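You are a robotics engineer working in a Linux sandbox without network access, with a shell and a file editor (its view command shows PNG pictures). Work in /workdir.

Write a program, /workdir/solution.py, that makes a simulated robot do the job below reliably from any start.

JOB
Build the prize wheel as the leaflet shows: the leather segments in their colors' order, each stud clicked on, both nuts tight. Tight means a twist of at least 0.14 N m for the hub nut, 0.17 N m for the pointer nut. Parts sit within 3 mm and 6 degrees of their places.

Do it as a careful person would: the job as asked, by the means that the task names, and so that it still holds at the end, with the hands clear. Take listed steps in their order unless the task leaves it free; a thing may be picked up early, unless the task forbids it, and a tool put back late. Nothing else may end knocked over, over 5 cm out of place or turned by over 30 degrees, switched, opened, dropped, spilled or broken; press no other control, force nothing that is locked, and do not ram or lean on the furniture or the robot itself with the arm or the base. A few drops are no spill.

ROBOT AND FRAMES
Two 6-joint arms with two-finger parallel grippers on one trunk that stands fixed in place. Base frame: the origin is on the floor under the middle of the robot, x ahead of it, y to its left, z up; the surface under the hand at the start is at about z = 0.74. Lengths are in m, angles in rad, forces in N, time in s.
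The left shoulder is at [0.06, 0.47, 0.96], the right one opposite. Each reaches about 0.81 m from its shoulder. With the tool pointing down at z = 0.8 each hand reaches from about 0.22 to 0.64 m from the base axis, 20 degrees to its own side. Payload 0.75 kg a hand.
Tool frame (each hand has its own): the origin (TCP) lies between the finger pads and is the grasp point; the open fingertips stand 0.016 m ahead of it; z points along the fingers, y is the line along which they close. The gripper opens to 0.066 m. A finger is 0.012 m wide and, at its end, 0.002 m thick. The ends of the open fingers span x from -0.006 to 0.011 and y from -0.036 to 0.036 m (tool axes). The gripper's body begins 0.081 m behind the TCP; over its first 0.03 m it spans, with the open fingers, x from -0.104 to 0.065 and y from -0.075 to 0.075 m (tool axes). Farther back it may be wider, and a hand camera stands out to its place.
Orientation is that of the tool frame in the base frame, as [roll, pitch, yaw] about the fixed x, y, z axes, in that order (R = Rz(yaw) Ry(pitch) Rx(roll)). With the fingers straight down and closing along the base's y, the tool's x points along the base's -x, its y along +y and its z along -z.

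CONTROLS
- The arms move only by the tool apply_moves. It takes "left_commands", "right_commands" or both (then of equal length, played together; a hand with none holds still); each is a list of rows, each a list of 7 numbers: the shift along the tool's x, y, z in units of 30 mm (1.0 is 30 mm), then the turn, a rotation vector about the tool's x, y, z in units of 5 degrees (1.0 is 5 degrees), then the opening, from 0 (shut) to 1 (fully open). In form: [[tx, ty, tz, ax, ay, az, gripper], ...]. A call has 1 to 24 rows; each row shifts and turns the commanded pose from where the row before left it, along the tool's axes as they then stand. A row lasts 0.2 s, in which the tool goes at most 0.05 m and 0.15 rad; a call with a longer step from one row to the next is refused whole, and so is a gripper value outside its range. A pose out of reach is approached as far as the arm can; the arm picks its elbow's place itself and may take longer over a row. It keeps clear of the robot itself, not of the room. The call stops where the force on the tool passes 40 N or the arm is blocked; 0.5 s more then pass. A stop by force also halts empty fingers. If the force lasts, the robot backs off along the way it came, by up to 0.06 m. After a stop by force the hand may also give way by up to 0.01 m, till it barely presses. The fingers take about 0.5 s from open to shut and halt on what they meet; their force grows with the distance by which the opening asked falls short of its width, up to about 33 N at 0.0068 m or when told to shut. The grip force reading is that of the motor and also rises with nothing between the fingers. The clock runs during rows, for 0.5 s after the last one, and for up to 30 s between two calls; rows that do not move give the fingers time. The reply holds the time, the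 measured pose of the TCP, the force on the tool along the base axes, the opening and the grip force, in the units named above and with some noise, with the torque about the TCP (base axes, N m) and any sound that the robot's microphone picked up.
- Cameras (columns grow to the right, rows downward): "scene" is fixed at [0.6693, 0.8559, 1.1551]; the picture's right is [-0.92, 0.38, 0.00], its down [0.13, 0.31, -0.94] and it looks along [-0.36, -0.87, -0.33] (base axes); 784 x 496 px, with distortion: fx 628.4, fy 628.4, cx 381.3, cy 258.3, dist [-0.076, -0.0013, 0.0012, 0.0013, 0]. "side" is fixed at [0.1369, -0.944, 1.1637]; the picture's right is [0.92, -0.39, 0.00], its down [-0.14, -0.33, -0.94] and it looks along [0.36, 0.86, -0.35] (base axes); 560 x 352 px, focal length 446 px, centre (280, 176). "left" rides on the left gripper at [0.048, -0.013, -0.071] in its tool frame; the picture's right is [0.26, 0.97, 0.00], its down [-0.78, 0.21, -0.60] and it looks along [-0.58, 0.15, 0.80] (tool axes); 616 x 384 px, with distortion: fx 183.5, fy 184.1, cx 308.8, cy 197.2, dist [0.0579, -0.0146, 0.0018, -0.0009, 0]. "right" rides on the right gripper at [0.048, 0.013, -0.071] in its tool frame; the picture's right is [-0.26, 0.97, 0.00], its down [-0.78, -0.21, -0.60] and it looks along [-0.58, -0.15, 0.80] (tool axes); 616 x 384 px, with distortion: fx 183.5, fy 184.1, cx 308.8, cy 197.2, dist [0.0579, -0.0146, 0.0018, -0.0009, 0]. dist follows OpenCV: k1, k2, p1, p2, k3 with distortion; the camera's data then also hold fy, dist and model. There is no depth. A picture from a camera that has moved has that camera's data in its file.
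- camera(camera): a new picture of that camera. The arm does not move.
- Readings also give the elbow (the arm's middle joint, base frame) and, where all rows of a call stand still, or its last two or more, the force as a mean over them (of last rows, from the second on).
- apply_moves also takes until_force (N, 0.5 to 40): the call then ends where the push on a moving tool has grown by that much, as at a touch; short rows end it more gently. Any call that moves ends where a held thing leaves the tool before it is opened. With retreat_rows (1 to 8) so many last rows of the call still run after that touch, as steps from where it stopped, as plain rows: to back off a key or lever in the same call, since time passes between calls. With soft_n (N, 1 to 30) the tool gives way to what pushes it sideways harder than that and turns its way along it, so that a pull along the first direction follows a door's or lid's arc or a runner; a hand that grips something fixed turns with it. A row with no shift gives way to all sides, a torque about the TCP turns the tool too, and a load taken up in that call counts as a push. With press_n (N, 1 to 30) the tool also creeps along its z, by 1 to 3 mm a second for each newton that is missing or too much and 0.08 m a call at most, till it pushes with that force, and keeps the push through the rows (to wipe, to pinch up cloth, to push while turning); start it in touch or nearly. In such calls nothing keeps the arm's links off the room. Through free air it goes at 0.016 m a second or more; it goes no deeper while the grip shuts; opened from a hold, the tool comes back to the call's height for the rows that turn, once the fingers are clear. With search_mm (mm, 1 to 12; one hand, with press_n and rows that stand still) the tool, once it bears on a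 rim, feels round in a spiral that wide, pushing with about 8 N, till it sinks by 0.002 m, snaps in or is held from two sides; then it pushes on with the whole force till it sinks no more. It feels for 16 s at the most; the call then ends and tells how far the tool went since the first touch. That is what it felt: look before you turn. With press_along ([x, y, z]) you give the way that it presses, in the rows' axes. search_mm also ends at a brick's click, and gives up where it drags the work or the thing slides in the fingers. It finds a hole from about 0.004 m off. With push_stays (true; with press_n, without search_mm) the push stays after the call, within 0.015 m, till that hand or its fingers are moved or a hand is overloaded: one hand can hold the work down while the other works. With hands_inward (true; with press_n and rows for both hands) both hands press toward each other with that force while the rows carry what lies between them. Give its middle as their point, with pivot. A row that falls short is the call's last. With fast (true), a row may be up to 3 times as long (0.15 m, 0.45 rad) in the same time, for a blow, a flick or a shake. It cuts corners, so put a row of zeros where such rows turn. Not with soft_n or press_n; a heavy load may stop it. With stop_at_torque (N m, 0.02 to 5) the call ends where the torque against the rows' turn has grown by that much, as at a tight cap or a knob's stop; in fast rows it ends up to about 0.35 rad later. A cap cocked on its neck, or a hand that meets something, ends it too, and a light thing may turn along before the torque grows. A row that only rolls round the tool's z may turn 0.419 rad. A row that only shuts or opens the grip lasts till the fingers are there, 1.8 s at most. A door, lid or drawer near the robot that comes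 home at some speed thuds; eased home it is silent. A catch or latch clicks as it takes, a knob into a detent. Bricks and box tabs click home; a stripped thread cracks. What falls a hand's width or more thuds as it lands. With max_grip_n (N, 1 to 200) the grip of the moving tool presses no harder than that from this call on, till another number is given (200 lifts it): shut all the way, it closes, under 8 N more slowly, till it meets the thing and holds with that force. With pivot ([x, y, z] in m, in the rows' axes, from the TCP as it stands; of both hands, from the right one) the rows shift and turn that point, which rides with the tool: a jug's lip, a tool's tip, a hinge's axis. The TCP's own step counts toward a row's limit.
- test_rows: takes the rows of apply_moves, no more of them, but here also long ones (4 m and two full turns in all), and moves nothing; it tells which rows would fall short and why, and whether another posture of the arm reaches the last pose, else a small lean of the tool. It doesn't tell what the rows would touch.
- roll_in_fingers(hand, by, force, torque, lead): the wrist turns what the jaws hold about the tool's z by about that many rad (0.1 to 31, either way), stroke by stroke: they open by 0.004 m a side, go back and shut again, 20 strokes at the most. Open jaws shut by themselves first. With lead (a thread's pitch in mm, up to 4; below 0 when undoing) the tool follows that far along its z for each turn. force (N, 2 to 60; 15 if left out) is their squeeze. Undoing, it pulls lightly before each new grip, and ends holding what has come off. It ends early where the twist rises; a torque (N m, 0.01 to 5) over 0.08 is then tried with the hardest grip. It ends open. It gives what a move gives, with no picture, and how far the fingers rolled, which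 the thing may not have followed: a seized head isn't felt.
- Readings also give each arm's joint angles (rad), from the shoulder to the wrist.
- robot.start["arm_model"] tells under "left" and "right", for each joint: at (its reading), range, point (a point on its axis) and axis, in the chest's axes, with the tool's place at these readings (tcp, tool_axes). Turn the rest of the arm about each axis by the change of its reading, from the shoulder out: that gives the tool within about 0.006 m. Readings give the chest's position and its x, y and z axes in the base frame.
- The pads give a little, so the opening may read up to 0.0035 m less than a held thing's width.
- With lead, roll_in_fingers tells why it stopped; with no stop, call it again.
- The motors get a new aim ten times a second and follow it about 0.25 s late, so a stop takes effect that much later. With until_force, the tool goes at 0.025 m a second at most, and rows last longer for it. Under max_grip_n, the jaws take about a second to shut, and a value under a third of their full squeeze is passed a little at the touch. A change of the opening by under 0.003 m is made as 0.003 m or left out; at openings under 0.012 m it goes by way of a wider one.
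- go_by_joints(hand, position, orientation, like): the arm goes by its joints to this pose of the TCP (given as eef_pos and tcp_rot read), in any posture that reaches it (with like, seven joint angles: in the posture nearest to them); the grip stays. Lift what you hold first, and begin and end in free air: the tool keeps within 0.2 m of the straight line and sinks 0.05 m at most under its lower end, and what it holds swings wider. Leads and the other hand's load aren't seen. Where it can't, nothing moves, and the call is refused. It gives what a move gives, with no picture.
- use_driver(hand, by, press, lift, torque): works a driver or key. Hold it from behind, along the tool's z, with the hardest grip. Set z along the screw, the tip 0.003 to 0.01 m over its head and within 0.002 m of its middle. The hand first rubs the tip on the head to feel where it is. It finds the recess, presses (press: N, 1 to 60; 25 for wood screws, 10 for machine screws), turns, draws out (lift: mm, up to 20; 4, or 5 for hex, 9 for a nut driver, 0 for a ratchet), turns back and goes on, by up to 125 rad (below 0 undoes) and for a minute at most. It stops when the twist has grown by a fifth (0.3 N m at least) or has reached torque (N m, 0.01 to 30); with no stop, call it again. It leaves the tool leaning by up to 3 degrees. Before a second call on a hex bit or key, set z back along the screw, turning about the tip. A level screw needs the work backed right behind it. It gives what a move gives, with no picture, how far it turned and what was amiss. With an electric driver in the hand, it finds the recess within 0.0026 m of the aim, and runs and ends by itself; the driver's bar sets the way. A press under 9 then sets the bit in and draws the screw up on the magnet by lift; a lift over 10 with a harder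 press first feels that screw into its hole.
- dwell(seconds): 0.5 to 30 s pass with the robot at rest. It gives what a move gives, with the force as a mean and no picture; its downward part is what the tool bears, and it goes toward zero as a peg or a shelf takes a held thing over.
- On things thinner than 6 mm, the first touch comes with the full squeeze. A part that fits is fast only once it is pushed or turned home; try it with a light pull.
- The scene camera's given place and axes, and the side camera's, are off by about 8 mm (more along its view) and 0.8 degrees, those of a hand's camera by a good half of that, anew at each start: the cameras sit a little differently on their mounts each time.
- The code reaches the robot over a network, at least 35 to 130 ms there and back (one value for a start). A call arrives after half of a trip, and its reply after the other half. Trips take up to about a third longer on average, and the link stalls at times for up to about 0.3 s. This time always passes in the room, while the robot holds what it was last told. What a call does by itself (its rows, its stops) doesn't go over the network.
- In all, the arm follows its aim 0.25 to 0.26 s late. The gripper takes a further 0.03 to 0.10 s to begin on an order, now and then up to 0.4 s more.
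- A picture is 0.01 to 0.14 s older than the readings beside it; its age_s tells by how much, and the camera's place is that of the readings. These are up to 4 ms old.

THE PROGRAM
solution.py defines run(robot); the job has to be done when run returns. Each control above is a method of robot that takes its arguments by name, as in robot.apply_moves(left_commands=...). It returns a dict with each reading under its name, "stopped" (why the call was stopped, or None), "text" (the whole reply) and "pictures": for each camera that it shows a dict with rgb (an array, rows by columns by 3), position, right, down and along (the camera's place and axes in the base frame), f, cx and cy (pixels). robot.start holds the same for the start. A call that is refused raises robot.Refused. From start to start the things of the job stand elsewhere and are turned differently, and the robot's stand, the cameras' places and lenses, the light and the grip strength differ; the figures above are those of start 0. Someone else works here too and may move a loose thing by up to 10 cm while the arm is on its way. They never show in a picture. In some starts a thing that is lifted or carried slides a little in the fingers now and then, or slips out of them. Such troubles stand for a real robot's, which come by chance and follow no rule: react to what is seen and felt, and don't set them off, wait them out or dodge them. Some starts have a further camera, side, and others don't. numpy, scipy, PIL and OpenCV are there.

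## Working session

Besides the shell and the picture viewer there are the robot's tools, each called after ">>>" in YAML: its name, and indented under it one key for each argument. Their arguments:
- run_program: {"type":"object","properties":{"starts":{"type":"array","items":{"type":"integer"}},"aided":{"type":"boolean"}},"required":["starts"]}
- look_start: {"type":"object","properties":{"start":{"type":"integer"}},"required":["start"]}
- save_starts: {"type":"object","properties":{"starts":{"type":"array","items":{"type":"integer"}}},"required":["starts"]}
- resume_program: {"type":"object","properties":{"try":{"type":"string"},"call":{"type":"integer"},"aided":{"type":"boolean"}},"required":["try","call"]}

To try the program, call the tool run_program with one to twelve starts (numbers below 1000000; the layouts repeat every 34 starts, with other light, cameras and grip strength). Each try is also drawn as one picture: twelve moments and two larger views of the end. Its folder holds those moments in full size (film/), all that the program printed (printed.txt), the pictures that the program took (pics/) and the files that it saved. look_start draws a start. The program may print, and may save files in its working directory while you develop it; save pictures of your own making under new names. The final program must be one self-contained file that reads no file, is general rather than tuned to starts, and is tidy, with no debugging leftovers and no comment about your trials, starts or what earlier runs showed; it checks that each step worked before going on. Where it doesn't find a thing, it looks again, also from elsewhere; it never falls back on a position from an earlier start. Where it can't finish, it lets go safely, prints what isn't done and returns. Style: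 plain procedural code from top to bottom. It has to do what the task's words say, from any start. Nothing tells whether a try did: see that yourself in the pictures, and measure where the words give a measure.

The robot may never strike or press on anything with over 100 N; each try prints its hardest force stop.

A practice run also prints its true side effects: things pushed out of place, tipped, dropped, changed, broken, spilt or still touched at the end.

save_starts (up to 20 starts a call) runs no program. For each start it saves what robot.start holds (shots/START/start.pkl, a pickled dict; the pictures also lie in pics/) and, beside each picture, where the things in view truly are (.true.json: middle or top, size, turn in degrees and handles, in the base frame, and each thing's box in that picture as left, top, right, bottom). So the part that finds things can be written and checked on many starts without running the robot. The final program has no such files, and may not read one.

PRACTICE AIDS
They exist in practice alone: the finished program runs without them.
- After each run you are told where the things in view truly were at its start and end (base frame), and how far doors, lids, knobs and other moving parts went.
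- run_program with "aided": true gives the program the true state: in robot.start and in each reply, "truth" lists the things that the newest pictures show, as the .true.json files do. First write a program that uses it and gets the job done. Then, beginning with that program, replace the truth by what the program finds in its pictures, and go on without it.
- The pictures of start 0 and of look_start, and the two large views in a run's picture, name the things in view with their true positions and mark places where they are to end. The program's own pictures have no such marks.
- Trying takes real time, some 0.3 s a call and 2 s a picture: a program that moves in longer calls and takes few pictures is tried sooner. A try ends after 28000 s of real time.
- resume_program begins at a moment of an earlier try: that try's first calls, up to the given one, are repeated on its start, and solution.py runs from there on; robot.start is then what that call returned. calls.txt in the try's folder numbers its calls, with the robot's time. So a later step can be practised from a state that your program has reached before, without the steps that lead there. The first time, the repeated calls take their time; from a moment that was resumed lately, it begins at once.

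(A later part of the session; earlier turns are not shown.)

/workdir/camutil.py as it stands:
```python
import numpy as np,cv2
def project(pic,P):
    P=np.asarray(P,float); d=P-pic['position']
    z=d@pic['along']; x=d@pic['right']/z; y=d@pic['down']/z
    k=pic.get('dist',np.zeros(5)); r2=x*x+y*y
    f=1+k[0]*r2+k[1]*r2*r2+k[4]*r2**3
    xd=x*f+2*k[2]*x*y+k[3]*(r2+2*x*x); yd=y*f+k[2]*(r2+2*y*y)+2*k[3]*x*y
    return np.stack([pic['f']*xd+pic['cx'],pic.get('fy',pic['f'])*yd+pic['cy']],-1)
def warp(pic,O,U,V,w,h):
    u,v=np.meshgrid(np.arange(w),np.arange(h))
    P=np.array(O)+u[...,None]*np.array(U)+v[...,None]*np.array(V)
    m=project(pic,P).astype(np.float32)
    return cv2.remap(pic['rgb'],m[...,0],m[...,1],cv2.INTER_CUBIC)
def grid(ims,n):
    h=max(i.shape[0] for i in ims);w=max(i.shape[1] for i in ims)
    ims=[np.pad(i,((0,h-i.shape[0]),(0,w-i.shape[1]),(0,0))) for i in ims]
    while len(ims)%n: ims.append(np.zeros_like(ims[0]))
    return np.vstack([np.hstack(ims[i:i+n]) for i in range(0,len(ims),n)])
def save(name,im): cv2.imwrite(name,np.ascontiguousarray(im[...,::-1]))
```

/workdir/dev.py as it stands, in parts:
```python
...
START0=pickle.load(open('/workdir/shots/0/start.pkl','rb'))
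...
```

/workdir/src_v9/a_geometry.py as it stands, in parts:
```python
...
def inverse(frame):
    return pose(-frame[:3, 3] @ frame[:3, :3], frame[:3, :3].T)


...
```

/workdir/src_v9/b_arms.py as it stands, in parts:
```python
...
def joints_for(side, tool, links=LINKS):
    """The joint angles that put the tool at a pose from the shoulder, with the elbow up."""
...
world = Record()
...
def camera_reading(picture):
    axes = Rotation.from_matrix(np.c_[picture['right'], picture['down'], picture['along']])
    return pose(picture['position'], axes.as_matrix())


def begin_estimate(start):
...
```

>>> run_program:
  starts: [340,343,346,349,352,355,358,361,364,367,370,373]

```text
start 340: the program ran to its end; ended at 2590 s after 1507 calls; force stops 0; side effects: none; picture: runs/039_start340/film.png
truly, at the start (base frame, m): wheel plinth middle [0.478, -0.06, 0.8], turned -90.0 degrees; nylon bush middle [0.402, 0.165, 0.76], turned -90.0 degrees; wheel disc middle [0.559, 0.294, 0.769], turned 171.0 degrees; red leather segment middle [0.574, -0.245, 0.759], turned 0.0 degrees; cream leather segment middle [0.336, -0.45, 0.759], turned 70.0 degrees; blue leather segment middle [0.481, -0.245, 0.759], turned 0.0 degrees; yellow leather segment middle [0.668, -0.36, 0.754], turned 134.0 degrees; black leather segment middle [0.512, -0.352, 0.759], turned 98.0 degrees; green leather segment middle [0.388, -0.245, 0.759], turned 0.0 degrees; hub cover middle [0.475, 0.087, 0.761], turned -57.0 degrees; pointer post middle [0.408, 0.098, 0.782], turned -90.0 degrees; pointer arrow middle [0.599, 0.089, 0.757], turned -118.0 degrees; dome stud middle [0.403, 0.353, 0.759], turned -83.0 degrees; dome stud middle [0.35, 0.279, 0.759], turned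 -90.0 degrees; dome stud middle [0.318, 0.329, 0.759], turned 81.0 degrees; dome stud middle [0.355, 0.215, 0.759], turned 77.0 degrees
truly, at the end (base frame, m): wheel plinth middle [0.436, -0.181, 0.8], turned -87.0 degrees; nylon bush middle [0.409, -0.183, 0.78], turned -25.0 degrees; wheel disc middle [0.409, -0.183, 0.805], turned -27.0 degrees; red leather segment middle [0.471, -0.179, 0.803], turned 3.0 degrees; cream leather segment middle [0.436, -0.127, 0.803], turned 62.0 degrees; blue leather segment middle [0.375, -0.132, 0.803], turned 124.0 degrees; yellow leather segment middle [0.346, -0.187, 0.803], turned -178.0 degrees; black leather segment middle [0.381, -0.238, 0.803], turned -117.0 degrees; green leather segment middle [0.442, -0.236, 0.803], turned -57.0 degrees; hub cover middle [0.409, -0.183, 0.821], turned -95.0 degrees; pointer post middle [0.533, -0.176, 0.802], turned -86.0 degrees; pointer arrow middle [0.511, -0.177, 0.837], turned -87.0 degrees; dome stud middle [0.474, -0.179, 0.818], turned 95.0 degrees; dome stud middle [0.372, -0.128, 0.818], turned 36.0 degrees; dome stud middle [0.438, -0.124, 0.818], turned 52.0 degrees; dome stud middle [0.343, -0.187, 0.818], turned 19.0 degrees
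Mishap: the stud 3 does not find its pin.
The wheel is built.

start 343: the program ran to its end; ended at 2415 s after 1321 calls; force stops 0; side effects: none; picture: runs/039_start343/film.png
truly, at the start (base frame, m): wheel plinth middle [0.478, 0.04, 0.8], turned -90.0 degrees; nylon bush middle [0.402, 0.265, 0.76], turned -90.0 degrees; wheel disc middle [0.608, 0.423, 0.769], turned 34.0 degrees; red leather segment middle [0.574, -0.145, 0.759], turned 0.0 degrees; cream leather segment middle [0.38, -0.348, 0.759], turned 74.0 degrees; blue leather segment middle [0.481, -0.145, 0.759], turned 0.0 degrees; yellow leather segment middle [0.663, -0.306, 0.754], turned -173.0 degrees; black leather segment middle [0.543, -0.336, 0.759], turned 48.0 degrees; green leather segment middle [0.393, -0.109, 0.759], turned 90.0 degrees; hub cover middle [0.473, 0.178, 0.761], turned 0.0 degrees; pointer post middle [0.384, 0.208, 0.782], turned -16.0 degrees; pointer arrow middle [0.575, 0.169, 0.757], turned 82.0 degrees; dome stud middle [0.321, 0.348, 0.759], turned 170.0 degrees; dome stud middle [0.276, 0.229, 0.747], turned 95.0 degrees; dome stud middle [0.383, 0.468, 0.747], turned 49.0 degrees; dome stud middle [0.348, 0.426, 0.759], turned 165.0 degrees
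truly, at the end (base frame, m): wheel plinth middle [0.414, -0.174, 0.8], turned -79.0 degrees; nylon bush middle [0.386, -0.179, 0.78], turned 17.0 degrees; wheel disc middle [0.387, -0.179, 0.805], turned -137.0 degrees; red leather segment middle [0.448, -0.165, 0.803], turned 15.0 degrees; cream leather segment middle [0.405, -0.12, 0.803], turned 73.0 degrees; blue leather segment middle [0.344, -0.133, 0.803], turned 133.0 degrees; yellow leather segment middle [0.326, -0.192, 0.803], turned -168.0 degrees; black leather segment middle [0.368, -0.239, 0.803], turned -107.0 degrees; green leather segment middle [0.429, -0.224, 0.803], turned -47.0 degrees; hub cover middle [0.387, -0.179, 0.821], turned -149.0 degrees; pointer post middle [0.51, -0.155, 0.802], turned -79.0 degrees; pointer arrow middle [0.487, -0.16, 0.837], turned -79.0 degrees; dome stud middle [0.451, -0.164, 0.818], turned 128.0 degrees; dome stud middle [0.368, -0.242, 0.818], turned -14.0 degrees; dome stud middle [0.406, -0.116, 0.818], turned 121.0 degrees; dome stud middle [0.342, -0.131, 0.818], turned 155.0 degrees
Mishap: the left arm was stopped in row 5 (left hand): the held thing left the tool.
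The wheel is built.

start 346: the program ran to its end; ended at 2400 s after 1389 calls; force stops 0; side effects: none; picture: runs/039_start346/film.png
truly, at the start (base frame, m): wheel plinth middle [0.428, -0.01, 0.8], turned -90.0 degrees; nylon bush middle [0.416, 0.289, 0.76], turned -104.0 degrees; wheel disc middle [0.563, 0.363, 0.769], turned 7.0 degrees; red leather segment middle [0.549, -0.216, 0.759], turned 9.0 degrees; cream leather segment middle [0.3, -0.345, 0.759], turned 18.0 degrees; blue leather segment middle [0.431, -0.195, 0.759], turned 0.0 degrees; yellow leather segment middle [0.571, -0.339, 0.759], turned 95.0 degrees; black leather segment middle [0.412, -0.403, 0.759], turned 103.0 degrees; green leather segment middle [0.329, -0.213, 0.759], turned -40.0 degrees; hub cover middle [0.43, 0.148, 0.761], turned -90.0 degrees; pointer post middle [0.354, 0.162, 0.782], turned -2.0 degrees; pointer arrow middle [0.505, 0.164, 0.757], turned 152.0 degrees; dome stud middle [0.275, 0.372, 0.759], turned 52.0 degrees; dome stud middle [0.296, 0.452, 0.747], turned -173.0 degrees; dome stud middle [0.268, 0.328, 0.759], turned -93.0 degrees; dome stud middle [0.283, 0.083, 0.759], turned 108.0 degrees
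truly, at the end (base frame, m): wheel plinth middle [0.391, -0.155, 0.8], turned -86.0 degrees; nylon bush middle [0.364, -0.157, 0.78], turned 127.0 degrees; wheel disc middle [0.364, -0.158, 0.805], turned 156.0 degrees; red leather segment middle [0.425, -0.152, 0.803], turned 6.0 degrees; cream leather segment middle [0.389, -0.102, 0.803], turned 66.0 degrees; blue leather segment middle [0.327, -0.107, 0.803], turned 126.0 degrees; yellow leather segment middle [0.301, -0.163, 0.803], turned -174.0 degrees; black leather segment middle [0.338, -0.215, 0.803], turned -116.0 degrees; green leather segment middle [0.4, -0.208, 0.803], turned -56.0 degrees; hub cover middle [0.364, -0.158, 0.821], turned -36.0 degrees; pointer post middle [0.488, -0.148, 0.802], turned 4.0 degrees; pointer arrow middle [0.466, -0.15, 0.837], turned -86.0 degrees; dome stud middle [0.391, -0.098, 0.818], turned 28.0 degrees; dome stud middle [0.429, -0.151, 0.818], turned -164.0 degrees; dome stud middle [0.336, -0.218, 0.818], turned -10.0 degrees; dome stud middle [0.298, -0.164, 0.818], turned 116.0 degrees
The wheel is built.

start 349: the program ran to its end; ended at 2411 s after 1385 calls; force stops 0; side effects: none; picture: runs/039_start349/film.png
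truly, at the start (base frame, m): wheel plinth middle [0.428, -0.16, 0.8], turned -90.0 degrees; nylon bush middle [0.352, 0.065, 0.76], turned -90.0 degrees; wheel disc middle [0.511, 0.237, 0.769], turned 161.0 degrees; red leather segment middle [0.524, -0.345, 0.759], turned 0.0 degrees; cream leather segment middle [0.304, -0.543, 0.759], turned 113.0 degrees; blue leather segment middle [0.397, -0.364, 0.759], turned -21.0 degrees; yellow leather segment middle [0.582, -0.528, 0.759], turned 40.0 degrees; black leather segment middle [0.438, -0.494, 0.759], turned 99.0 degrees; green leather segment middle [0.289, -0.348, 0.759], turned 3.0 degrees; hub cover middle [0.42, 0.027, 0.761], turned -142.0 degrees; pointer post middle [0.302, -0.018, 0.782], turned -19.0 degrees; pointer arrow middle [0.527, -0.002, 0.757], turned -90.0 degrees; dome stud middle [0.332, 0.252, 0.759], turned 47.0 degrees; dome stud middle [0.268, 0.172, 0.759], turned 82.0 degrees; dome stud middle [0.309, 0.17, 0.759], turned 75.0 degrees; dome stud middle [0.291, 0.099, 0.759], turned -10.0 degrees
truly, at the end (base frame, m): wheel plinth middle [0.379, -0.154, 0.8], turned -91.0 degrees; nylon bush middle [0.351, -0.154, 0.78], turned -32.0 degrees; wheel disc middle [0.351, -0.153, 0.805], turned 29.0 degrees; red leather segment middle [0.414, -0.154, 0.803], turned 0.0 degrees; cream leather segment middle [0.384, -0.1, 0.803], turned 61.0 degrees; blue leather segment middle [0.321, -0.099, 0.803], turned 120.0 degrees; yellow leather segment middle [0.289, -0.153, 0.803], turned 180.0 degrees; black leather segment middle [0.32, -0.207, 0.803], turned -120.0 degrees; green leather segment middle [0.382, -0.207, 0.803], turned -61.0 degrees; hub cover middle [0.351, -0.153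, 0.821], turned -11.0 degrees; pointer post middle [0.476, -0.155, 0.802], turned -90.0 degrees; pointer arrow middle [0.453, -0.155, 0.837], turned -91.0 degrees; dome stud middle [0.417, -0.154, 0.818], turned -151.0 degrees; dome stud middle [0.385, -0.096, 0.818], turned -166.0 degrees; dome stud middle [0.318, -0.21, 0.818], turned -135.0 degrees; dome stud middle [0.319, -0.096, 0.818], turned 112.0 degrees
Mishap: the bush cannot be gripped as planned.
The wheel is built.

start 352: the program ran to its end; ended at 2764 s after 1581 calls; force stops 0; side effects: none; picture: runs/039_start352/film.png
truly, at the start (base frame, m): wheel plinth middle [0.478, 0.04, 0.8], turned -90.0 degrees; nylon bush middle [0.402, 0.265, 0.76], turned -90.0 degrees; wheel disc middle [0.559, 0.397, 0.769], turned -104.0 degrees; red leather segment middle [0.574, -0.145, 0.759], turned 0.0 degrees; cream leather segment middle [0.333, -0.296, 0.759], turned 80.0 degrees; blue leather segment middle [0.481, -0.149, 0.759], turned -158.0 degrees; yellow leather segment middle [0.59, -0.329, 0.759], turned 145.0 degrees; black leather segment middle [0.481, -0.27, 0.759], turned 0.0 degrees; green leather segment middle [0.358, -0.148, 0.759], turned -35.0 degrees; hub cover middle [0.48, 0.198, 0.761], turned -90.0 degrees; pointer post middle [0.424, 0.214, 0.782], turned -28.0 degrees; pointer arrow middle [0.56, 0.199, 0.757], turned 77.0 degrees; dome stud middle [0.342, 0.393, 0.759], turned 146.0 degrees; dome stud middle [0.42, 0.476, 0.747], turned -180.0 degrees; dome stud middle [0.32, 0.468, 0.747], turned 0.0 degrees; dome stud middle [0.306, 0.344, 0.747], turned 27.0 degrees
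truly, at the end (base frame, m): wheel plinth middle [0.426, -0.183, 0.8], turned -84.0 degrees; nylon bush middle [0.399, -0.186, 0.78], turned 9.0 degrees; wheel disc middle [0.399, -0.186, 0.805], turned 97.0 degrees; red leather segment middle [0.46, -0.179, 0.803], turned 7.0 degrees; cream leather segment middle [0.423, -0.129, 0.803], turned 68.0 degrees; blue leather segment middle [0.361, -0.136, 0.803], turned 128.0 degrees; yellow leather segment middle [0.337, -0.194, 0.803], turned -173.0 degrees; black leather segment middle [0.375, -0.244, 0.803], turned -114.0 degrees; green leather segment middle [0.437, -0.236, 0.803], turned -55.0 degrees; hub cover middle [0.399, -0.186, 0.821], turned 101.0 degrees; pointer post middle [0.523, -0.172, 0.802], turned -84.0 degrees; pointer arrow middle [0.5, -0.174, 0.837], turned -84.0 degrees; dome stud middle [0.359, -0.134, 0.818], turned 146.0 degrees; dome stud middle [0.373, -0.247, 0.818], turned -69.0 degrees; dome stud middle [0.465, -0.178, 0.818], turned -65.0 degrees; dome stud middle [0.425, -0.125, 0.818], turned -79.0 degrees
Mishap: the left arm was stopped in row 4 (left hand): the held thing left the tool.
Mishap: the cream has slid in the fingers.
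The wheel is built.

start 355: the program ran to its end; ended at 2626 s after 1592 calls; force stops 0; side effects: none; picture: runs/039_start355/film.png
truly, at the start (base frame, m): wheel plinth middle [0.478, -0.06, 0.8], turned -90.0 degrees; nylon bush middle [0.414, 0.168, 0.76], turned -3.0 degrees; wheel disc middle [0.604, 0.293, 0.769], turned 71.0 degrees; red leather segment middle [0.598, -0.265, 0.759], turned -170.0 degrees; cream leather segment middle [0.357, -0.377, 0.759], turned -145.0 degrees; blue leather segment middle [0.504, -0.248, 0.759], turned -169.0 degrees; yellow leather segment middle [0.631, -0.43, 0.759], turned -67.0 degrees; black leather segment middle [0.476, -0.392, 0.759], turned -149.0 degrees; green leather segment middle [0.414, -0.262, 0.759], turned 5.0 degrees; hub cover middle [0.48, 0.098, 0.761], turned -90.0 degrees; pointer post middle [0.546, 0.094, 0.782], turned 2.0 degrees; pointer arrow middle [0.591, 0.087, 0.757], turned 169.0 degrees; dome stud middle [0.332, 0.352, 0.759], turned 139.0 degrees; dome stud middle [0.32, 0.294, 0.759], turned -67.0 degrees; dome stud middle [0.35, 0.233, 0.759], turned -90.0 degrees; dome stud middle [0.35, 0.187, 0.759], turned -90.0 degrees
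truly, at the end (base frame, m): wheel plinth middle [0.426, -0.187, 0.8], turned -88.0 degrees; nylon bush middle [0.398, -0.188, 0.78], turned -146.0 degrees; wheel disc middle [0.398, -0.188, 0.805], turned -26.0 degrees; red leather segment middle [0.461, -0.184, 0.803], turned 4.0 degrees; cream leather segment middle [0.425, -0.131, 0.803], turned 62.0 degrees; blue leather segment middle [0.364, -0.137, 0.803], turned 124.0 degrees; yellow leather segment middle [0.336, -0.192, 0.803], turned -176.0 degrees; black leather segment middle [0.37, -0.243, 0.803], turned -115.0 degrees; green leather segment middle [0.433, -0.24, 0.803], turned -56.0 degrees; hub cover middle [0.398, -0.188, 0.821], turned -171.0 degrees; pointer post middle [0.523, -0.184, 0.802], turned -87.0 degrees; pointer arrow middle [0.5, -0.184, 0.837], turned -88.0 degrees; dome stud middle [0.332, -0.192, 0.818], turned 159.0 degrees; dome stud middle [0.427, -0.128, 0.818], turned -129.0 degrees; dome stud middle [0.361, -0.133, 0.818], turned 57.0 degrees; dome stud middle [0.369, -0.247, 0.818], turned 47.0 degrees
Mishap: the stud 5 does not find its pin.
The wheel is built.

start 358: the program ran to its end; ended at 2134 s after 1214 calls; force stops 0; side effects: none; picture: runs/039_start358/film.png
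truly, at the start (base frame, m): wheel plinth middle [0.385, -0.178, 0.8], turned -98.0 degrees; nylon bush middle [0.423, 0.058, 0.76], turned -6.0 degrees; wheel disc middle [0.586, 0.17, 0.769], turned 85.0 degrees; red leather segment middle [0.524, -0.345, 0.759], turned 0.0 degrees; cream leather segment middle [0.311, -0.502, 0.759], turned 26.0 degrees; blue leather segment middle [0.431, -0.345, 0.759], turned 0.0 degrees; yellow leather segment middle [0.549, -0.544, 0.759], turned 96.0 degrees; black leather segment middle [0.601, -0.451, 0.758], turned -96.0 degrees; green leather segment middle [0.338, -0.345, 0.759], turned 0.0 degrees; hub cover middle [0.43, -0.002, 0.761], turned -90.0 degrees; pointer post middle [0.349, 0.023, 0.782], turned -40.0 degrees; pointer arrow middle [0.554, -0.087, 0.757], turned -171.0 degrees; dome stud middle [0.315, 0.207, 0.759], turned 17.0 degrees; dome stud middle [0.266, 0.099, 0.759], turned 80.0 degrees; dome stud middle [0.397, 0.254, 0.759], turned 91.0 degrees; dome stud middle [0.328, 0.072, 0.759], turned 121.0 degrees
truly, at the end (base frame, m): wheel plinth middle [0.385, -0.164, 0.8], turned -99.0 degrees; nylon bush middle [0.358, -0.159, 0.78], turned -132.0 degrees; wheel disc middle [0.358, -0.159, 0.805], turned -161.0 degrees; red leather segment middle [0.419, -0.171, 0.803], turned -11.0 degrees; cream leather segment middle [0.399, -0.112, 0.803], turned 50.0 degrees; blue leather segment middle [0.338, -0.101, 0.803], turned 110.0 degrees; yellow leather segment middle [0.297, -0.148, 0.803], turned 169.0 degrees; black leather segment middle [0.317, -0.206, 0.803], turned -131.0 degrees; green leather segment middle [0.378, -0.218, 0.803], turned -72.0 degrees; hub cover middle [0.358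, -0.159, 0.821], turned 36.0 degrees; pointer post middle [0.481, -0.18, 0.802], turned -99.0 degrees; pointer arrow middle [0.459, -0.177, 0.837], turned -100.0 degrees; dome stud middle [0.401, -0.11, 0.818], turned 159.0 degrees; dome stud middle [0.336, -0.097, 0.818], turned 135.0 degrees; dome stud middle [0.422, -0.172, 0.818], turned -172.0 degrees; dome stud middle [0.314, -0.209, 0.818], turned 172.0 degrees
Mishap: the stud 3 does not find its pin.
The wheel is built.

start 361: the program ran to its end; ended at 1232 s after 778 calls; force stops 9, the hardest at 40 N; side effects: pw stud0 is still touched; picture: runs/039_start361/film.png
truly, at the start (base frame, m): wheel plinth middle [0.478, 0.04, 0.8], turned -90.0 degrees; nylon bush middle [0.402, 0.265, 0.76], turned -90.0 degrees; wheel disc middle [0.54, 0.35, 0.769], turned -90.0 degrees; red leather segment middle [0.58, -0.131, 0.759], turned 122.0 degrees; cream leather segment middle [0.528, -0.259, 0.759], turned -156.0 degrees; blue leather segment middle [0.481, -0.145, 0.759], turned 0.0 degrees; yellow leather segment middle [0.513, -0.369, 0.759], turned 110.0 degrees; black leather segment middle [0.64, -0.295, 0.759], turned 31.0 degrees; green leather segment middle [0.338, -0.155, 0.759], turned 22.0 degrees; hub cover middle [0.48, 0.198, 0.761], turned -90.0 degrees; pointer post middle [0.408, 0.198, 0.782], turned -90.0 degrees; pointer arrow middle [0.574, 0.199, 0.757], turned -46.0 degrees; dome stud middle [0.307, 0.257, 0.747], turned -90.0 degrees; dome stud middle [0.414, 0.468, 0.747], turned -25.0 degrees; dome stud middle [0.453, 0.487, 0.748], turned 82.0 degrees; dome stud middle [0.327, 0.311, 0.759], turned -128.0 degrees
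truly, at the end (base frame, m): wheel plinth middle [0.477, 0.04, 0.8], turned -90.0 degrees; nylon bush middle [0.45, 0.039, 0.78], turned 92.0 degrees; wheel disc middle [0.45, 0.039, 0.805], turned 153.0 degrees; red leather segment middle [0.479, 0.094, 0.803], turned 62.0 degrees; cream leather segment middle [0.417, 0.091, 0.803], turned 122.0 degrees; blue leather segment middle [0.387, 0.037, 0.803], turned -177.0 degrees; yellow leather segment middle [0.421, -0.016, 0.803], turned -118.0 degrees; black leather segment middle [0.483, -0.013, 0.803], turned -57.0 degrees; green leather segment middle [0.512, 0.042, 0.803], turned 3.0 degrees; hub cover middle [0.48, 0.198, 0.761], turned -90.0 degrees; pointer post middle [0.408, 0.198, 0.782], turned -90.0 degrees; pointer arrow middle [0.574, 0.199, 0.757], turned -46.0 degrees; dome stud middle [0.45, 0.129, 0.999], turned 5.0 degrees; dome stud middle [0.486, -0.016, 0.819], turned 62.0 degrees; dome stud middle [0.453, 0.487, 0.748], turned 82.0 degrees; dome stud middle [0.384, 0.036, 0.819], turned -71.0 degrees
Mishap: the disc cannot be gripped as planned.
Mishap: the stud 5 has slid in the fingers.
Mishap: the left arm was stopped in row 7 (left hand): the force on the tool passed its limit at 40 N (the readings are from after the stop).
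Mishap: the left arm was stopped in row 4 (left hand): the force on the tool passed its limit at 40 N (the readings are from after the stop).
Mishap: the left arm was stopped in row 3 (left hand): the force on the tool passed its limit at 40 N (the readings are from after the stop).
Mishap: the left arm was stopped in row 3 (left hand): the force on the tool passed its limit at 40 N (the readings are from after the stop).
Mishap: the left arm was stopped in row 1 (left hand): the force on the tool passed its limit at 40 N (the readings are from after the stop).
Mishap: the left arm was stopped in row 2 (left hand): the force on the tool passed its limit at 40 N (the readings are from after the stop).
Stopped: the left arm was stopped in row 2 (left hand): the force on the tool passed its limit at 40 N (the readings are from after the stop). Not done: cover not mounted, arrow not mounted, post not mounted, hub nut not mounted, pointer nut not mounted, stud 1 not fast, stud 2 not fast, stud 3 not fast, stud 4 not fast, stud 5 not mounted, stud 6 not mounted, red turned to the pointer.
While clearing the hands: the left arm was stopped in row 1 (left hand): the force on the tool passed its limit at 40 N (the readings are from after the stop).
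While clearing the hands: the left arm was stopped in row 1 (left hand): the force on the tool passed its limit at 40 N (the readings are from after the stop).
While clearing the hands: the left arm was stopped in row 5 (left hand): the force on the tool passed its limit at 40 N (the readings are from after the stop).

start 364: the program ran to its end; ended at 2387 s after 1332 calls; force stops 0; side effects: none; picture: runs/039_start364/film.png
truly, at the start (base frame, m): wheel plinth middle [0.528, -0.11, 0.8], turned -90.0 degrees; nylon bush middle [0.452, 0.115, 0.76], turned -90.0 degrees; wheel disc middle [0.59, 0.2, 0.769], turned -90.0 degrees; red leather segment middle [0.624, -0.295, 0.759], turned 0.0 degrees; cream leather segment middle [0.379, -0.434, 0.759], turned -173.0 degrees; blue leather segment middle [0.533, -0.273, 0.759], turned 141.0 degrees; yellow leather segment middle [0.72, -0.404, 0.754], turned -104.0 degrees; black leather segment middle [0.477, -0.456, 0.759], turned 172.0 degrees; green leather segment middle [0.405, -0.311, 0.759], turned 91.0 degrees; hub cover middle [0.53, 0.048, 0.761], turned -90.0 degrees; pointer post middle [0.458, 0.048, 0.782], turned -90.0 degrees; pointer arrow middle [0.594, 0.035, 0.757], turned -13.0 degrees; dome stud middle [0.368, 0.091, 0.759], turned 170.0 degrees; dome stud middle [0.384, 0.137, 0.759], turned 171.0 degrees; dome stud middle [0.397, 0.209, 0.759], turned 164.0 degrees; dome stud middle [0.327, 0.203, 0.747], turned -90.0 degrees
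truly, at the end (base frame, m): wheel plinth middle [0.484, -0.337, 0.8], turned -84.0 degrees; nylon bush middle [0.457, -0.34, 0.78], turned -160.0 degrees; wheel disc middle [0.456, -0.34, 0.805], turned -143.0 degrees; red leather segment middle [0.518, -0.332, 0.803], turned 7.0 degrees; cream leather segment middle [0.481, -0.283, 0.803], turned 67.0 degrees; blue leather segment middle [0.419, -0.291, 0.803], turned 126.0 degrees; yellow leather segment middle [0.395, -0.348, 0.803], turned -173.0 degrees; black leather segment middle [0.431, -0.397, 0.803], turned -112.0 degrees; green leather segment middle [0.494, -0.389, 0.803], turned -53.0 degrees; hub cover middle [0.456, -0.34, 0.821], turned -159.0 degrees; pointer post middle [0.581, -0.326, 0.802], turned -84.0 degrees; pointer arrow middle [0.558, -0.329, 0.837], turned -84.0 degrees; dome stud middle [0.522, -0.332, 0.818], turned 143.0 degrees; dome stud middle [0.417, -0.287, 0.818], turned 173.0 degrees; dome stud middle [0.391, -0.348, 0.818], turned -80.0 degrees; dome stud middle [0.496, -0.393, 0.818], turned -150.0 degrees
The wheel is built.

start 367: the program ran to its end; ended at 2382 s after 1412 calls; force stops 0; side effects: none; picture: runs/039_start367/film.png
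truly, at the start (base frame, m): wheel plinth middle [0.478, -0.06, 0.8], turned -90.0 degrees; nylon bush middle [0.402, 0.165, 0.76], turned -90.0 degrees; wheel disc middle [0.54, 0.25, 0.769], turned -90.0 degrees; red leather segment middle [0.574, -0.245, 0.759], turned 0.0 degrees; cream leather segment middle [0.344, -0.442, 0.759], turned -52.0 degrees; blue leather segment middle [0.483, -0.27, 0.759], turned 77.0 degrees; yellow leather segment middle [0.619, -0.365, 0.759], turned -62.0 degrees; black leather segment middle [0.456, -0.392, 0.759], turned -103.0 degrees; green leather segment middle [0.388, -0.245, 0.759], turned 0.0 degrees; hub cover middle [0.48, 0.098, 0.761], turned -90.0 degrees; pointer post middle [0.408, 0.098, 0.782], turned -90.0 degrees; pointer arrow middle [0.577, 0.098, 0.757], turned -90.0 degrees; dome stud middle [0.344, 0.209, 0.759], turned -73.0 degrees; dome stud middle [0.32, 0.254, 0.759], turned 101.0 degrees; dome stud middle [0.361, 0.382, 0.747], turned 9.0 degrees; dome stud middle [0.316, 0.01, 0.759], turned 17.0 degrees
truly, at the end (base frame, m): wheel plinth middle [0.434, -0.204, 0.8], turned -86.0 degrees; nylon bush middle [0.407, -0.206, 0.78], turned -88.0 degrees; wheel disc middle [0.407, -0.206, 0.805], turned 152.0 degrees; red leather segment middle [0.469, -0.203, 0.803], turned 2.0 degrees; cream leather segment middle [0.436, -0.151, 0.803], turned 62.0 degrees; blue leather segment middle [0.374, -0.153, 0.803], turned 123.0 degrees; yellow leather segment middle [0.345, -0.209, 0.803], turned -177.0 degrees; black leather segment middle [0.378, -0.261, 0.803], turned -118.0 degrees; green leather segment middle [0.441, -0.258, 0.803], turned -59.0 degrees; hub cover middle [0.407, -0.206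, 0.821], turned -81.0 degrees; pointer post middle [0.531, -0.198, 0.802], turned -87.0 degrees; pointer arrow middle [0.509, -0.199, 0.837], turned -87.0 degrees; dome stud middle [0.341, -0.208, 0.818], turned -52.0 degrees; dome stud middle [0.376, -0.264, 0.818], turned -20.0 degrees; dome stud middle [0.473, -0.203, 0.818], turned 159.0 degrees; dome stud middle [0.442, -0.262, 0.818], turned 33.0 degrees
Mishap: the bush is not where it was.
The wheel is built.

start 370: the program ran to its end; ended at 2744 s after 1669 calls; force stops 0; side effects: none; picture: runs/039_start370/film.png
truly, at the start (base frame, m): wheel plinth middle [0.478, -0.06, 0.8], turned -90.0 degrees; nylon bush middle [0.405, 0.205, 0.76], turned -32.0 degrees; wheel disc middle [0.611, 0.271, 0.769], turned 79.0 degrees; red leather segment middle [0.574, -0.245, 0.759], turned 0.0 degrees; cream leather segment middle [0.399, -0.446, 0.759], turned -179.0 degrees; blue leather segment middle [0.481, -0.245, 0.759], turned 0.0 degrees; yellow leather segment middle [0.623, -0.448, 0.759], turned -96.0 degrees; black leather segment middle [0.481, -0.37, 0.759], turned 0.0 degrees; green leather segment middle [0.361, -0.229, 0.759], turned 138.0 degrees; hub cover middle [0.48, 0.098, 0.761], turned -90.0 degrees; pointer post middle [0.408, 0.098, 0.782], turned -90.0 degrees; pointer arrow middle [0.577, 0.098, 0.757], turned -90.0 degrees; dome stud middle [0.306, 0.317, 0.747], turned 36.0 degrees; dome stud middle [0.297, 0.398, 0.747], turned -158.0 degrees; dome stud middle [0.297, 0.135, 0.747], turned 97.0 degrees; dome stud middle [0.307, 0.27, 0.747], turned 90.0 degrees
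truly, at the end (base frame, m): wheel plinth middle [0.423, -0.186, 0.8], turned -87.0 degrees; nylon bush middle [0.396, -0.187, 0.78], turned 60.0 degrees; wheel disc middle [0.396, -0.187, 0.805], turned -88.0 degrees; red leather segment middle [0.459, -0.185, 0.803], turned 2.0 degrees; cream leather segment middle [0.426, -0.132, 0.803], turned 62.0 degrees; blue leather segment middle [0.364, -0.134, 0.803], turned 122.0 degrees; yellow leather segment middle [0.334, -0.189, 0.803], turned -178.0 degrees; black leather segment middle [0.367, -0.241, 0.803], turned -119.0 degrees; green leather segment middle [0.429, -0.239, 0.803], turned -58.0 degrees; hub cover middle [0.396, -0.187, 0.821], turned -31.0 degrees; pointer post middle [0.521, -0.181, 0.802], turned -87.0 degrees; pointer arrow middle [0.498, -0.182, 0.837], turned -88.0 degrees; dome stud middle [0.365, -0.245, 0.818], turned 97.0 degrees; dome stud middle [0.33, -0.189, 0.818], turned 119.0 degrees; dome stud middle [0.362, -0.131, 0.818], turned -20.0 degrees; dome stud middle [0.431, -0.243, 0.818], turned 134.0 degrees
Mishap: the stud 6 does not find its pin.
Mishap: the right arm was stopped in row 1 (right hand): the held thing left the tool.
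The wheel is built.

start 373: the program ran to its end; ended at 3942 s after 2333 calls; force stops 0; side effects: none; picture: runs/039_start373/film.png
truly, at the start (base frame, m): wheel plinth middle [0.478, -0.06, 0.8], turned -90.0 degrees; nylon bush middle [0.402, 0.165, 0.76], turned -90.0 degrees; wheel disc middle [0.54, 0.25, 0.769], turned -90.0 degrees; red leather segment middle [0.6, -0.217, 0.759], turned -176.0 degrees; cream leather segment middle [0.375, -0.402, 0.759], turned 19.0 degrees; blue leather segment middle [0.481, -0.245, 0.759], turned 0.0 degrees; yellow leather segment middle [0.606, -0.334, 0.759], turned -74.0 degrees; black leather segment middle [0.472, -0.365, 0.759], turned -12.0 degrees; green leather segment middle [0.373, -0.247, 0.759], turned -165.0 degrees; hub cover middle [0.48, 0.098, 0.761], turned -90.0 degrees; pointer post middle [0.408, 0.098, 0.782], turned -90.0 degrees; pointer arrow middle [0.555, 0.097, 0.757], turned -34.0 degrees; dome stud middle [0.322, 0.368, 0.747], turned -180.0 degrees; dome stud middle [0.307, 0.241, 0.747], turned -90.0 degrees; dome stud middle [0.278, 0.188, 0.747], turned -93.0 degrees; dome stud middle [0.321, 0.321, 0.759], turned 11.0 degrees
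truly, at the end (base frame, m): wheel plinth middle [0.435, -0.207, 0.8], turned -86.0 degrees; nylon bush middle [0.407, -0.209, 0.78], turned -87.0 degrees; wheel disc middle [0.407, -0.208, 0.805], turned 94.0 degrees; red leather segment middle [0.468, -0.204, 0.803], turned 4.0 degrees; cream leather segment middle [0.433, -0.152, 0.803], turned 64.0 degrees; blue leather segment middle [0.371, -0.157, 0.803], turned 124.0 degrees; yellow leather segment middle [0.345, -0.213, 0.803], turned -176.0 degrees; black leather segment middle [0.38, -0.264, 0.803], turned -116.0 degrees; green leather segment middle [0.441, -0.259, 0.803], turned -56.0 degrees; hub cover middle [0.407, -0.208, 0.821], turned -112.0 degrees; pointer post middle [0.532, -0.199, 0.802], turned -86.0 degrees; pointer arrow middle [0.509, -0.201, 0.837], turned -86.0 degrees; dome stud middle [0.37, -0.154, 0.818], turned -130.0 degrees; dome stud middle [0.341, -0.213, 0.818], turned 124.0 degrees; dome stud middle [0.444, -0.263, 0.818], turned 94.0 degrees; dome stud middle [0.378, -0.268, 0.818], turned 111.0 degrees
Mishap: the disc cannot be gripped as planned.
Mishap: the stud 4 does not find its pin.
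Mishap: the stud 4 does not find its pin.
Mishap: the fingers missed the stud 5.
Mishap: the stud 5 cannot be set upright.
Mishap: the stud 5 does not find its pin.
Mishap: the fingers are held up beside the stud 6.
The wheel is built.
```

View /workdir/runs/039_start361/film.png

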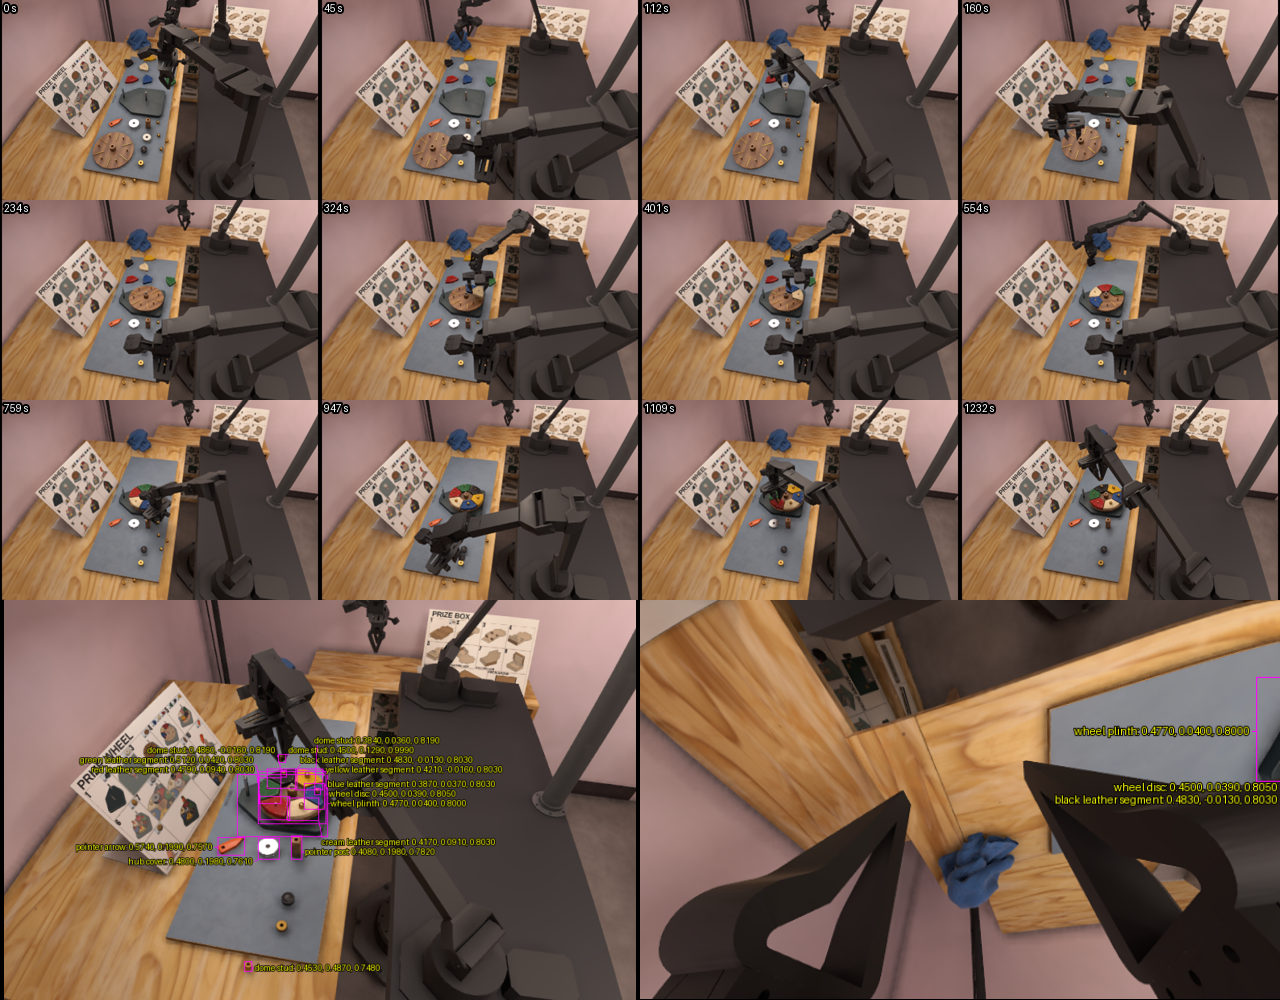

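```bash
cd /workdir; ls runs/039_start361 runs/039_start361/film; ls runs/039_start361/pics | tail -12; tail -45 runs/039_start361/calls.txt | cut -c1-260
```

```text
runs/039_start361:
calls.txt
film
film.png
pics
printed.txt
solution.py

runs/039_start361/film:
00_0s.png
01_45s.png
02_112s.png
03_160s.png
04_234s.png
05_324s.png
06_401s.png
07_554s.png
08_759s.png
09_947s.png
10_1109s.png
11_1232s.png
786_left.json
786_left.png
794_left.json
794_left.png
799_left.json
799_left.png
807_left.json
807_left.png
814_left.json
814_left.png
817_left.json
817_left.png
734 1180.8 s apply_moves
735 1181.5 s apply_moves
736 1183.5 s apply_moves
737 1184.2 s apply_moves
738 1186.2 s apply_moves
739 1187.0 s apply_moves
740 1187.0 s camera
741 1189.2 s apply_moves
742 1190.2 s apply_moves
743 1191.0 s apply_moves
744 1193.0 s apply_moves
745 1193.0 s camera
746 1194.1 s apply_moves
747 1196.0 s apply_moves
748 1198.0 s apply_moves
749 1199.0 s apply_moves
750 1200.9 s apply_moves
751 1201.7 s apply_moves
752 1203.6 s apply_moves
753 1203.7 s camera
754 1206.1 s apply_moves
755 1206.9 s apply_moves
756 1208.8 s apply_moves
757 1209.8 s apply_moves
758 1210.5 s apply_moves
759 1212.5 s apply_moves
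760 1212.5 s camera
761 1213.7 s apply_moves
762 1215.7 s apply_moves
763 1215.7 s camera
764 1216.8 s apply_moves
765 1219.2 s apply_moves
766 1219.9 s apply_moves
767 1221.1 s apply_moves
768 1221.9 s apply_moves
769 1223.0 s apply_moves
770 1223.7 s apply_moves
771 1224.7 s apply_moves
772 1225.6 s apply_moves
773 1226.4 s apply_moves
774 1227.3 s apply_moves
775 1228.5 s apply_moves
776 1229.8 s apply_moves
777 1230.5 s apply_moves
778 1231.9 s apply_moves
```

```bash
cd /workdir; cat runs/039_start361/pics/817_left.json; echo; cat > t120.py <<'E'
from dev import *
import json
begin_estimate(START0)
h=world.hands['left']
fs=sorted(glob.glob('runs/039_start361/pics/*_left.json'),key=lambda f:int(os.path.basename(f).split('_')[0]))
for f in fs[-26:]:
    p=json.load(open(f)); T=camera_reading(p)@inverse(h.mount)
    print(os.path.basename(f),T[:3,3],T[:3,2],joints_for(h.side,inverse(h.shoulder)@T))
E
python3 t120.py; python3 - <<'E'
from PIL import Image
import numpy as np
a=[np.array(Image.open('/workdir/runs/039_start361/film/'+n).convert('RGB')) for n in ('10_1109s.png','11_1232s.png')]
b=[np.array(Image.open('/workdir/runs/039_start361/pics/%d_left.png'%n).convert('RGB').resize((392,248))) for n in (799,807,814,817)]
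print(a[0].shape)
top=np.hstack(a); bot=np.hstack(b); w=min(top.shape[1],bot.shape[1])
Image.fromarray(np.vstack([top[:,:w],bot[:,:w]])).save('/tmp/a.png')
E
```

```text
{"position": [0.4418, 0.1009, 0.9087], "right": [0.4402, 0.8975, 0.0276], "down": [0.762, -0.3896, 0.5173], "along": [0.4749, -0.2067, -0.8554], "f": 183.5, "cx": 308.8, "cy": 197.2, "fy": 184.1, "dist": [0.0579, -0.0146, 0.0018, -0.0009, 0], "model": "radial", "age_s": 0.043}
677_left.json [0.342 0.251 0.798] [ 0.151 -0.086 -0.985] [ 0.675  0.277  2.205 -0.058  0.488  0.257]
685_left.json [0.359 0.264 0.793] [ 0.066 -0.041 -0.997] [ 0.605  0.341  2.107 -0.006  0.615 -1.889]
688_left.json [0.324 0.264 0.793] [ 0.062 -0.037 -0.997] [ 0.668  0.28   2.215 -0.018  0.576  0.097]
692_left.json [0.336 0.233 0.794] [ 0.052 -0.041 -0.998] [ 0.712  0.345  2.095 -0.005  0.635  2.056]
695_left.json [0.377 0.06  0.856] [ 0.054 -0.052 -0.997] [ 0.917  0.631  1.321 -0.013  1.115  0.047]
701_left.json [0.369 0.014 0.864] [ 0.037 -0.046 -0.998] [ 0.978  0.752  1.071 -0.006  1.26   0.117]
703_left.json [0.372 0.048 0.86 ] [ 0.054 -0.052 -0.997] [ 0.938  0.648  1.277 -0.014  1.143  0.055]
709_left.json [ 0.373 -0.001  0.861] [ 0.034 -0.045 -0.998] [ 0.986  0.821  0.953 -0.003  1.312  0.106]
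711_left.json [0.344 0.252 0.829] [ 0.063 -0.039 -0.997] [ 0.658  0.238  2.107 -0.012  0.722  0.112]
714_left.json [0.344 0.25  0.788] [ 0.061 -0.04  -0.997] [ 0.662  0.345  2.124 -0.01   0.6    0.106]
718_left.json [0.343 0.251 0.797] [ 0.054 -0.038 -0.998] [ 0.659  0.323  2.119 -0.005  0.633  0.103]
720_left.json [0.478 0.09  0.864] [ 0.064 -0.041 -0.997] [ 0.743  0.802  0.979 -0.014  1.286  0.046]
722_left.json [0.477 0.087 0.837] [ 0.062 -0.041 -0.997] [ 0.747  0.835  1.011 -0.013  1.222  0.045]
729_left.json [0.476 0.088 0.838] [ 0.018  0.003 -1.   ] [ 0.748  0.888  0.902 -0.015  1.34   0.047]
733_left.json [0.477 0.086 0.838] [-0.001  0.018 -1.   ] [ 0.748  0.921  0.837 -0.012  1.396  0.046]
737_left.json [0.476 0.087 0.834] [-0.014  0.027 -1.   ] [ 0.748  0.933  0.829 -0.01   1.408  0.044]
747_left.json [0.477 0.085 0.837] [-0.024  0.032 -0.999] [ 0.748  0.957  0.775 -0.007  1.449  0.043]
765_left.json [0.478 0.085 0.836] [-0.035  0.038 -0.999] [ 0.745  0.977  0.74  -0.004  1.477  0.043]
770_left.json [0.48  0.087 0.838] [-0.042  0.043 -0.998] [ 0.741  0.986  0.716 -0.003  1.5    0.037]
782_left.json [0.481 0.083 0.835] [-0.047  0.05  -0.998] [ 0.745  1.025  0.648 -0.005  1.537  0.034]
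786_left.json [0.481 0.085 0.835] [-0.059  0.05  -0.997] [0.74  1.025 0.648 0.003 1.546 0.035]
794_left.json [0.479 0.088 0.837] [-0.066  0.067 -0.996] [ 0.741  1.028  0.635 -0.005  1.572  0.038]
799_left.json [0.481 0.083 0.836] [-0.058  0.049 -0.997] [0.742 1.036 0.623 0.004 1.558 0.032]
807_left.json [0.479 0.082 0.84 ] [-0.068  0.06  -0.996] [0.746 1.054 0.577 0.003 1.602 0.031]
814_left.json [0.484 0.084 0.836] [-0.069  0.057 -0.996] [0.738 1.066 0.565 0.004 1.601 0.034]
817_left.json [0.481 0.084 0.834] [-0.072  0.066 -0.995] [0.742 1.067 0.57  0.    1.602 0.027]
(400, 640, 3)
```

View /tmp/a.png

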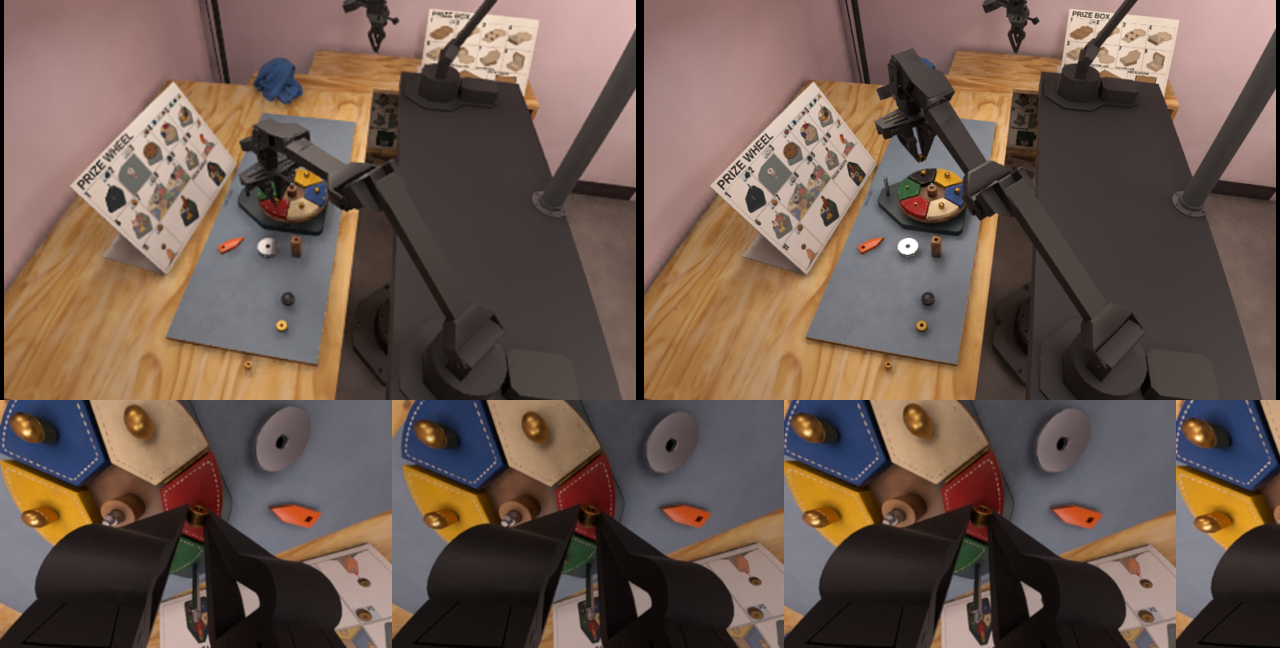

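```bash
cd /workdir; ls runs/039_start361/pics/*.png | sed 's/.*\///' | sort -n | tail -50 | tr '\n' ' '; python3 - <<'E'
from PIL import Image
import numpy as np
ns=(685,688,692,711,714,718,720,729)
b=[np.array(Image.open('/workdir/runs/039_start361/pics/%d_left.png'%n).convert('RGB').crop((208,100,408,250)).resize((400,300),Image.BICUBIC)) for n in ns]
Image.fromarray(np.vstack([np.hstack(b[:4]),np.hstack(b[4:])])).save('/tmp/a.png')
E
```

```text
587_left.png 589_left.png 591_left.png 597_left.png 599_left.png 602_left.png 611_left.png 615_left.png 618_left.png 621_left.png 624_left.png 628_left.png 630_left.png 641_left.png 643_left.png 645_left.png 652_left.png 656_left.png 658_left.png 661_left.png 665_left.png 668_left.png 670_left.png 674_left.png 677_left.png 685_left.png 688_left.png 692_left.png 695_left.png 701_left.png 703_left.png 709_left.png 711_left.png 714_left.png 718_left.png 720_left.png 722_left.png 729_left.png 733_left.png 737_left.png 747_left.png 765_left.png 770_left.png 782_left.png 786_left.png 794_left.png 799_left.png 807_left.png 814_left.png 817_left.png 
```

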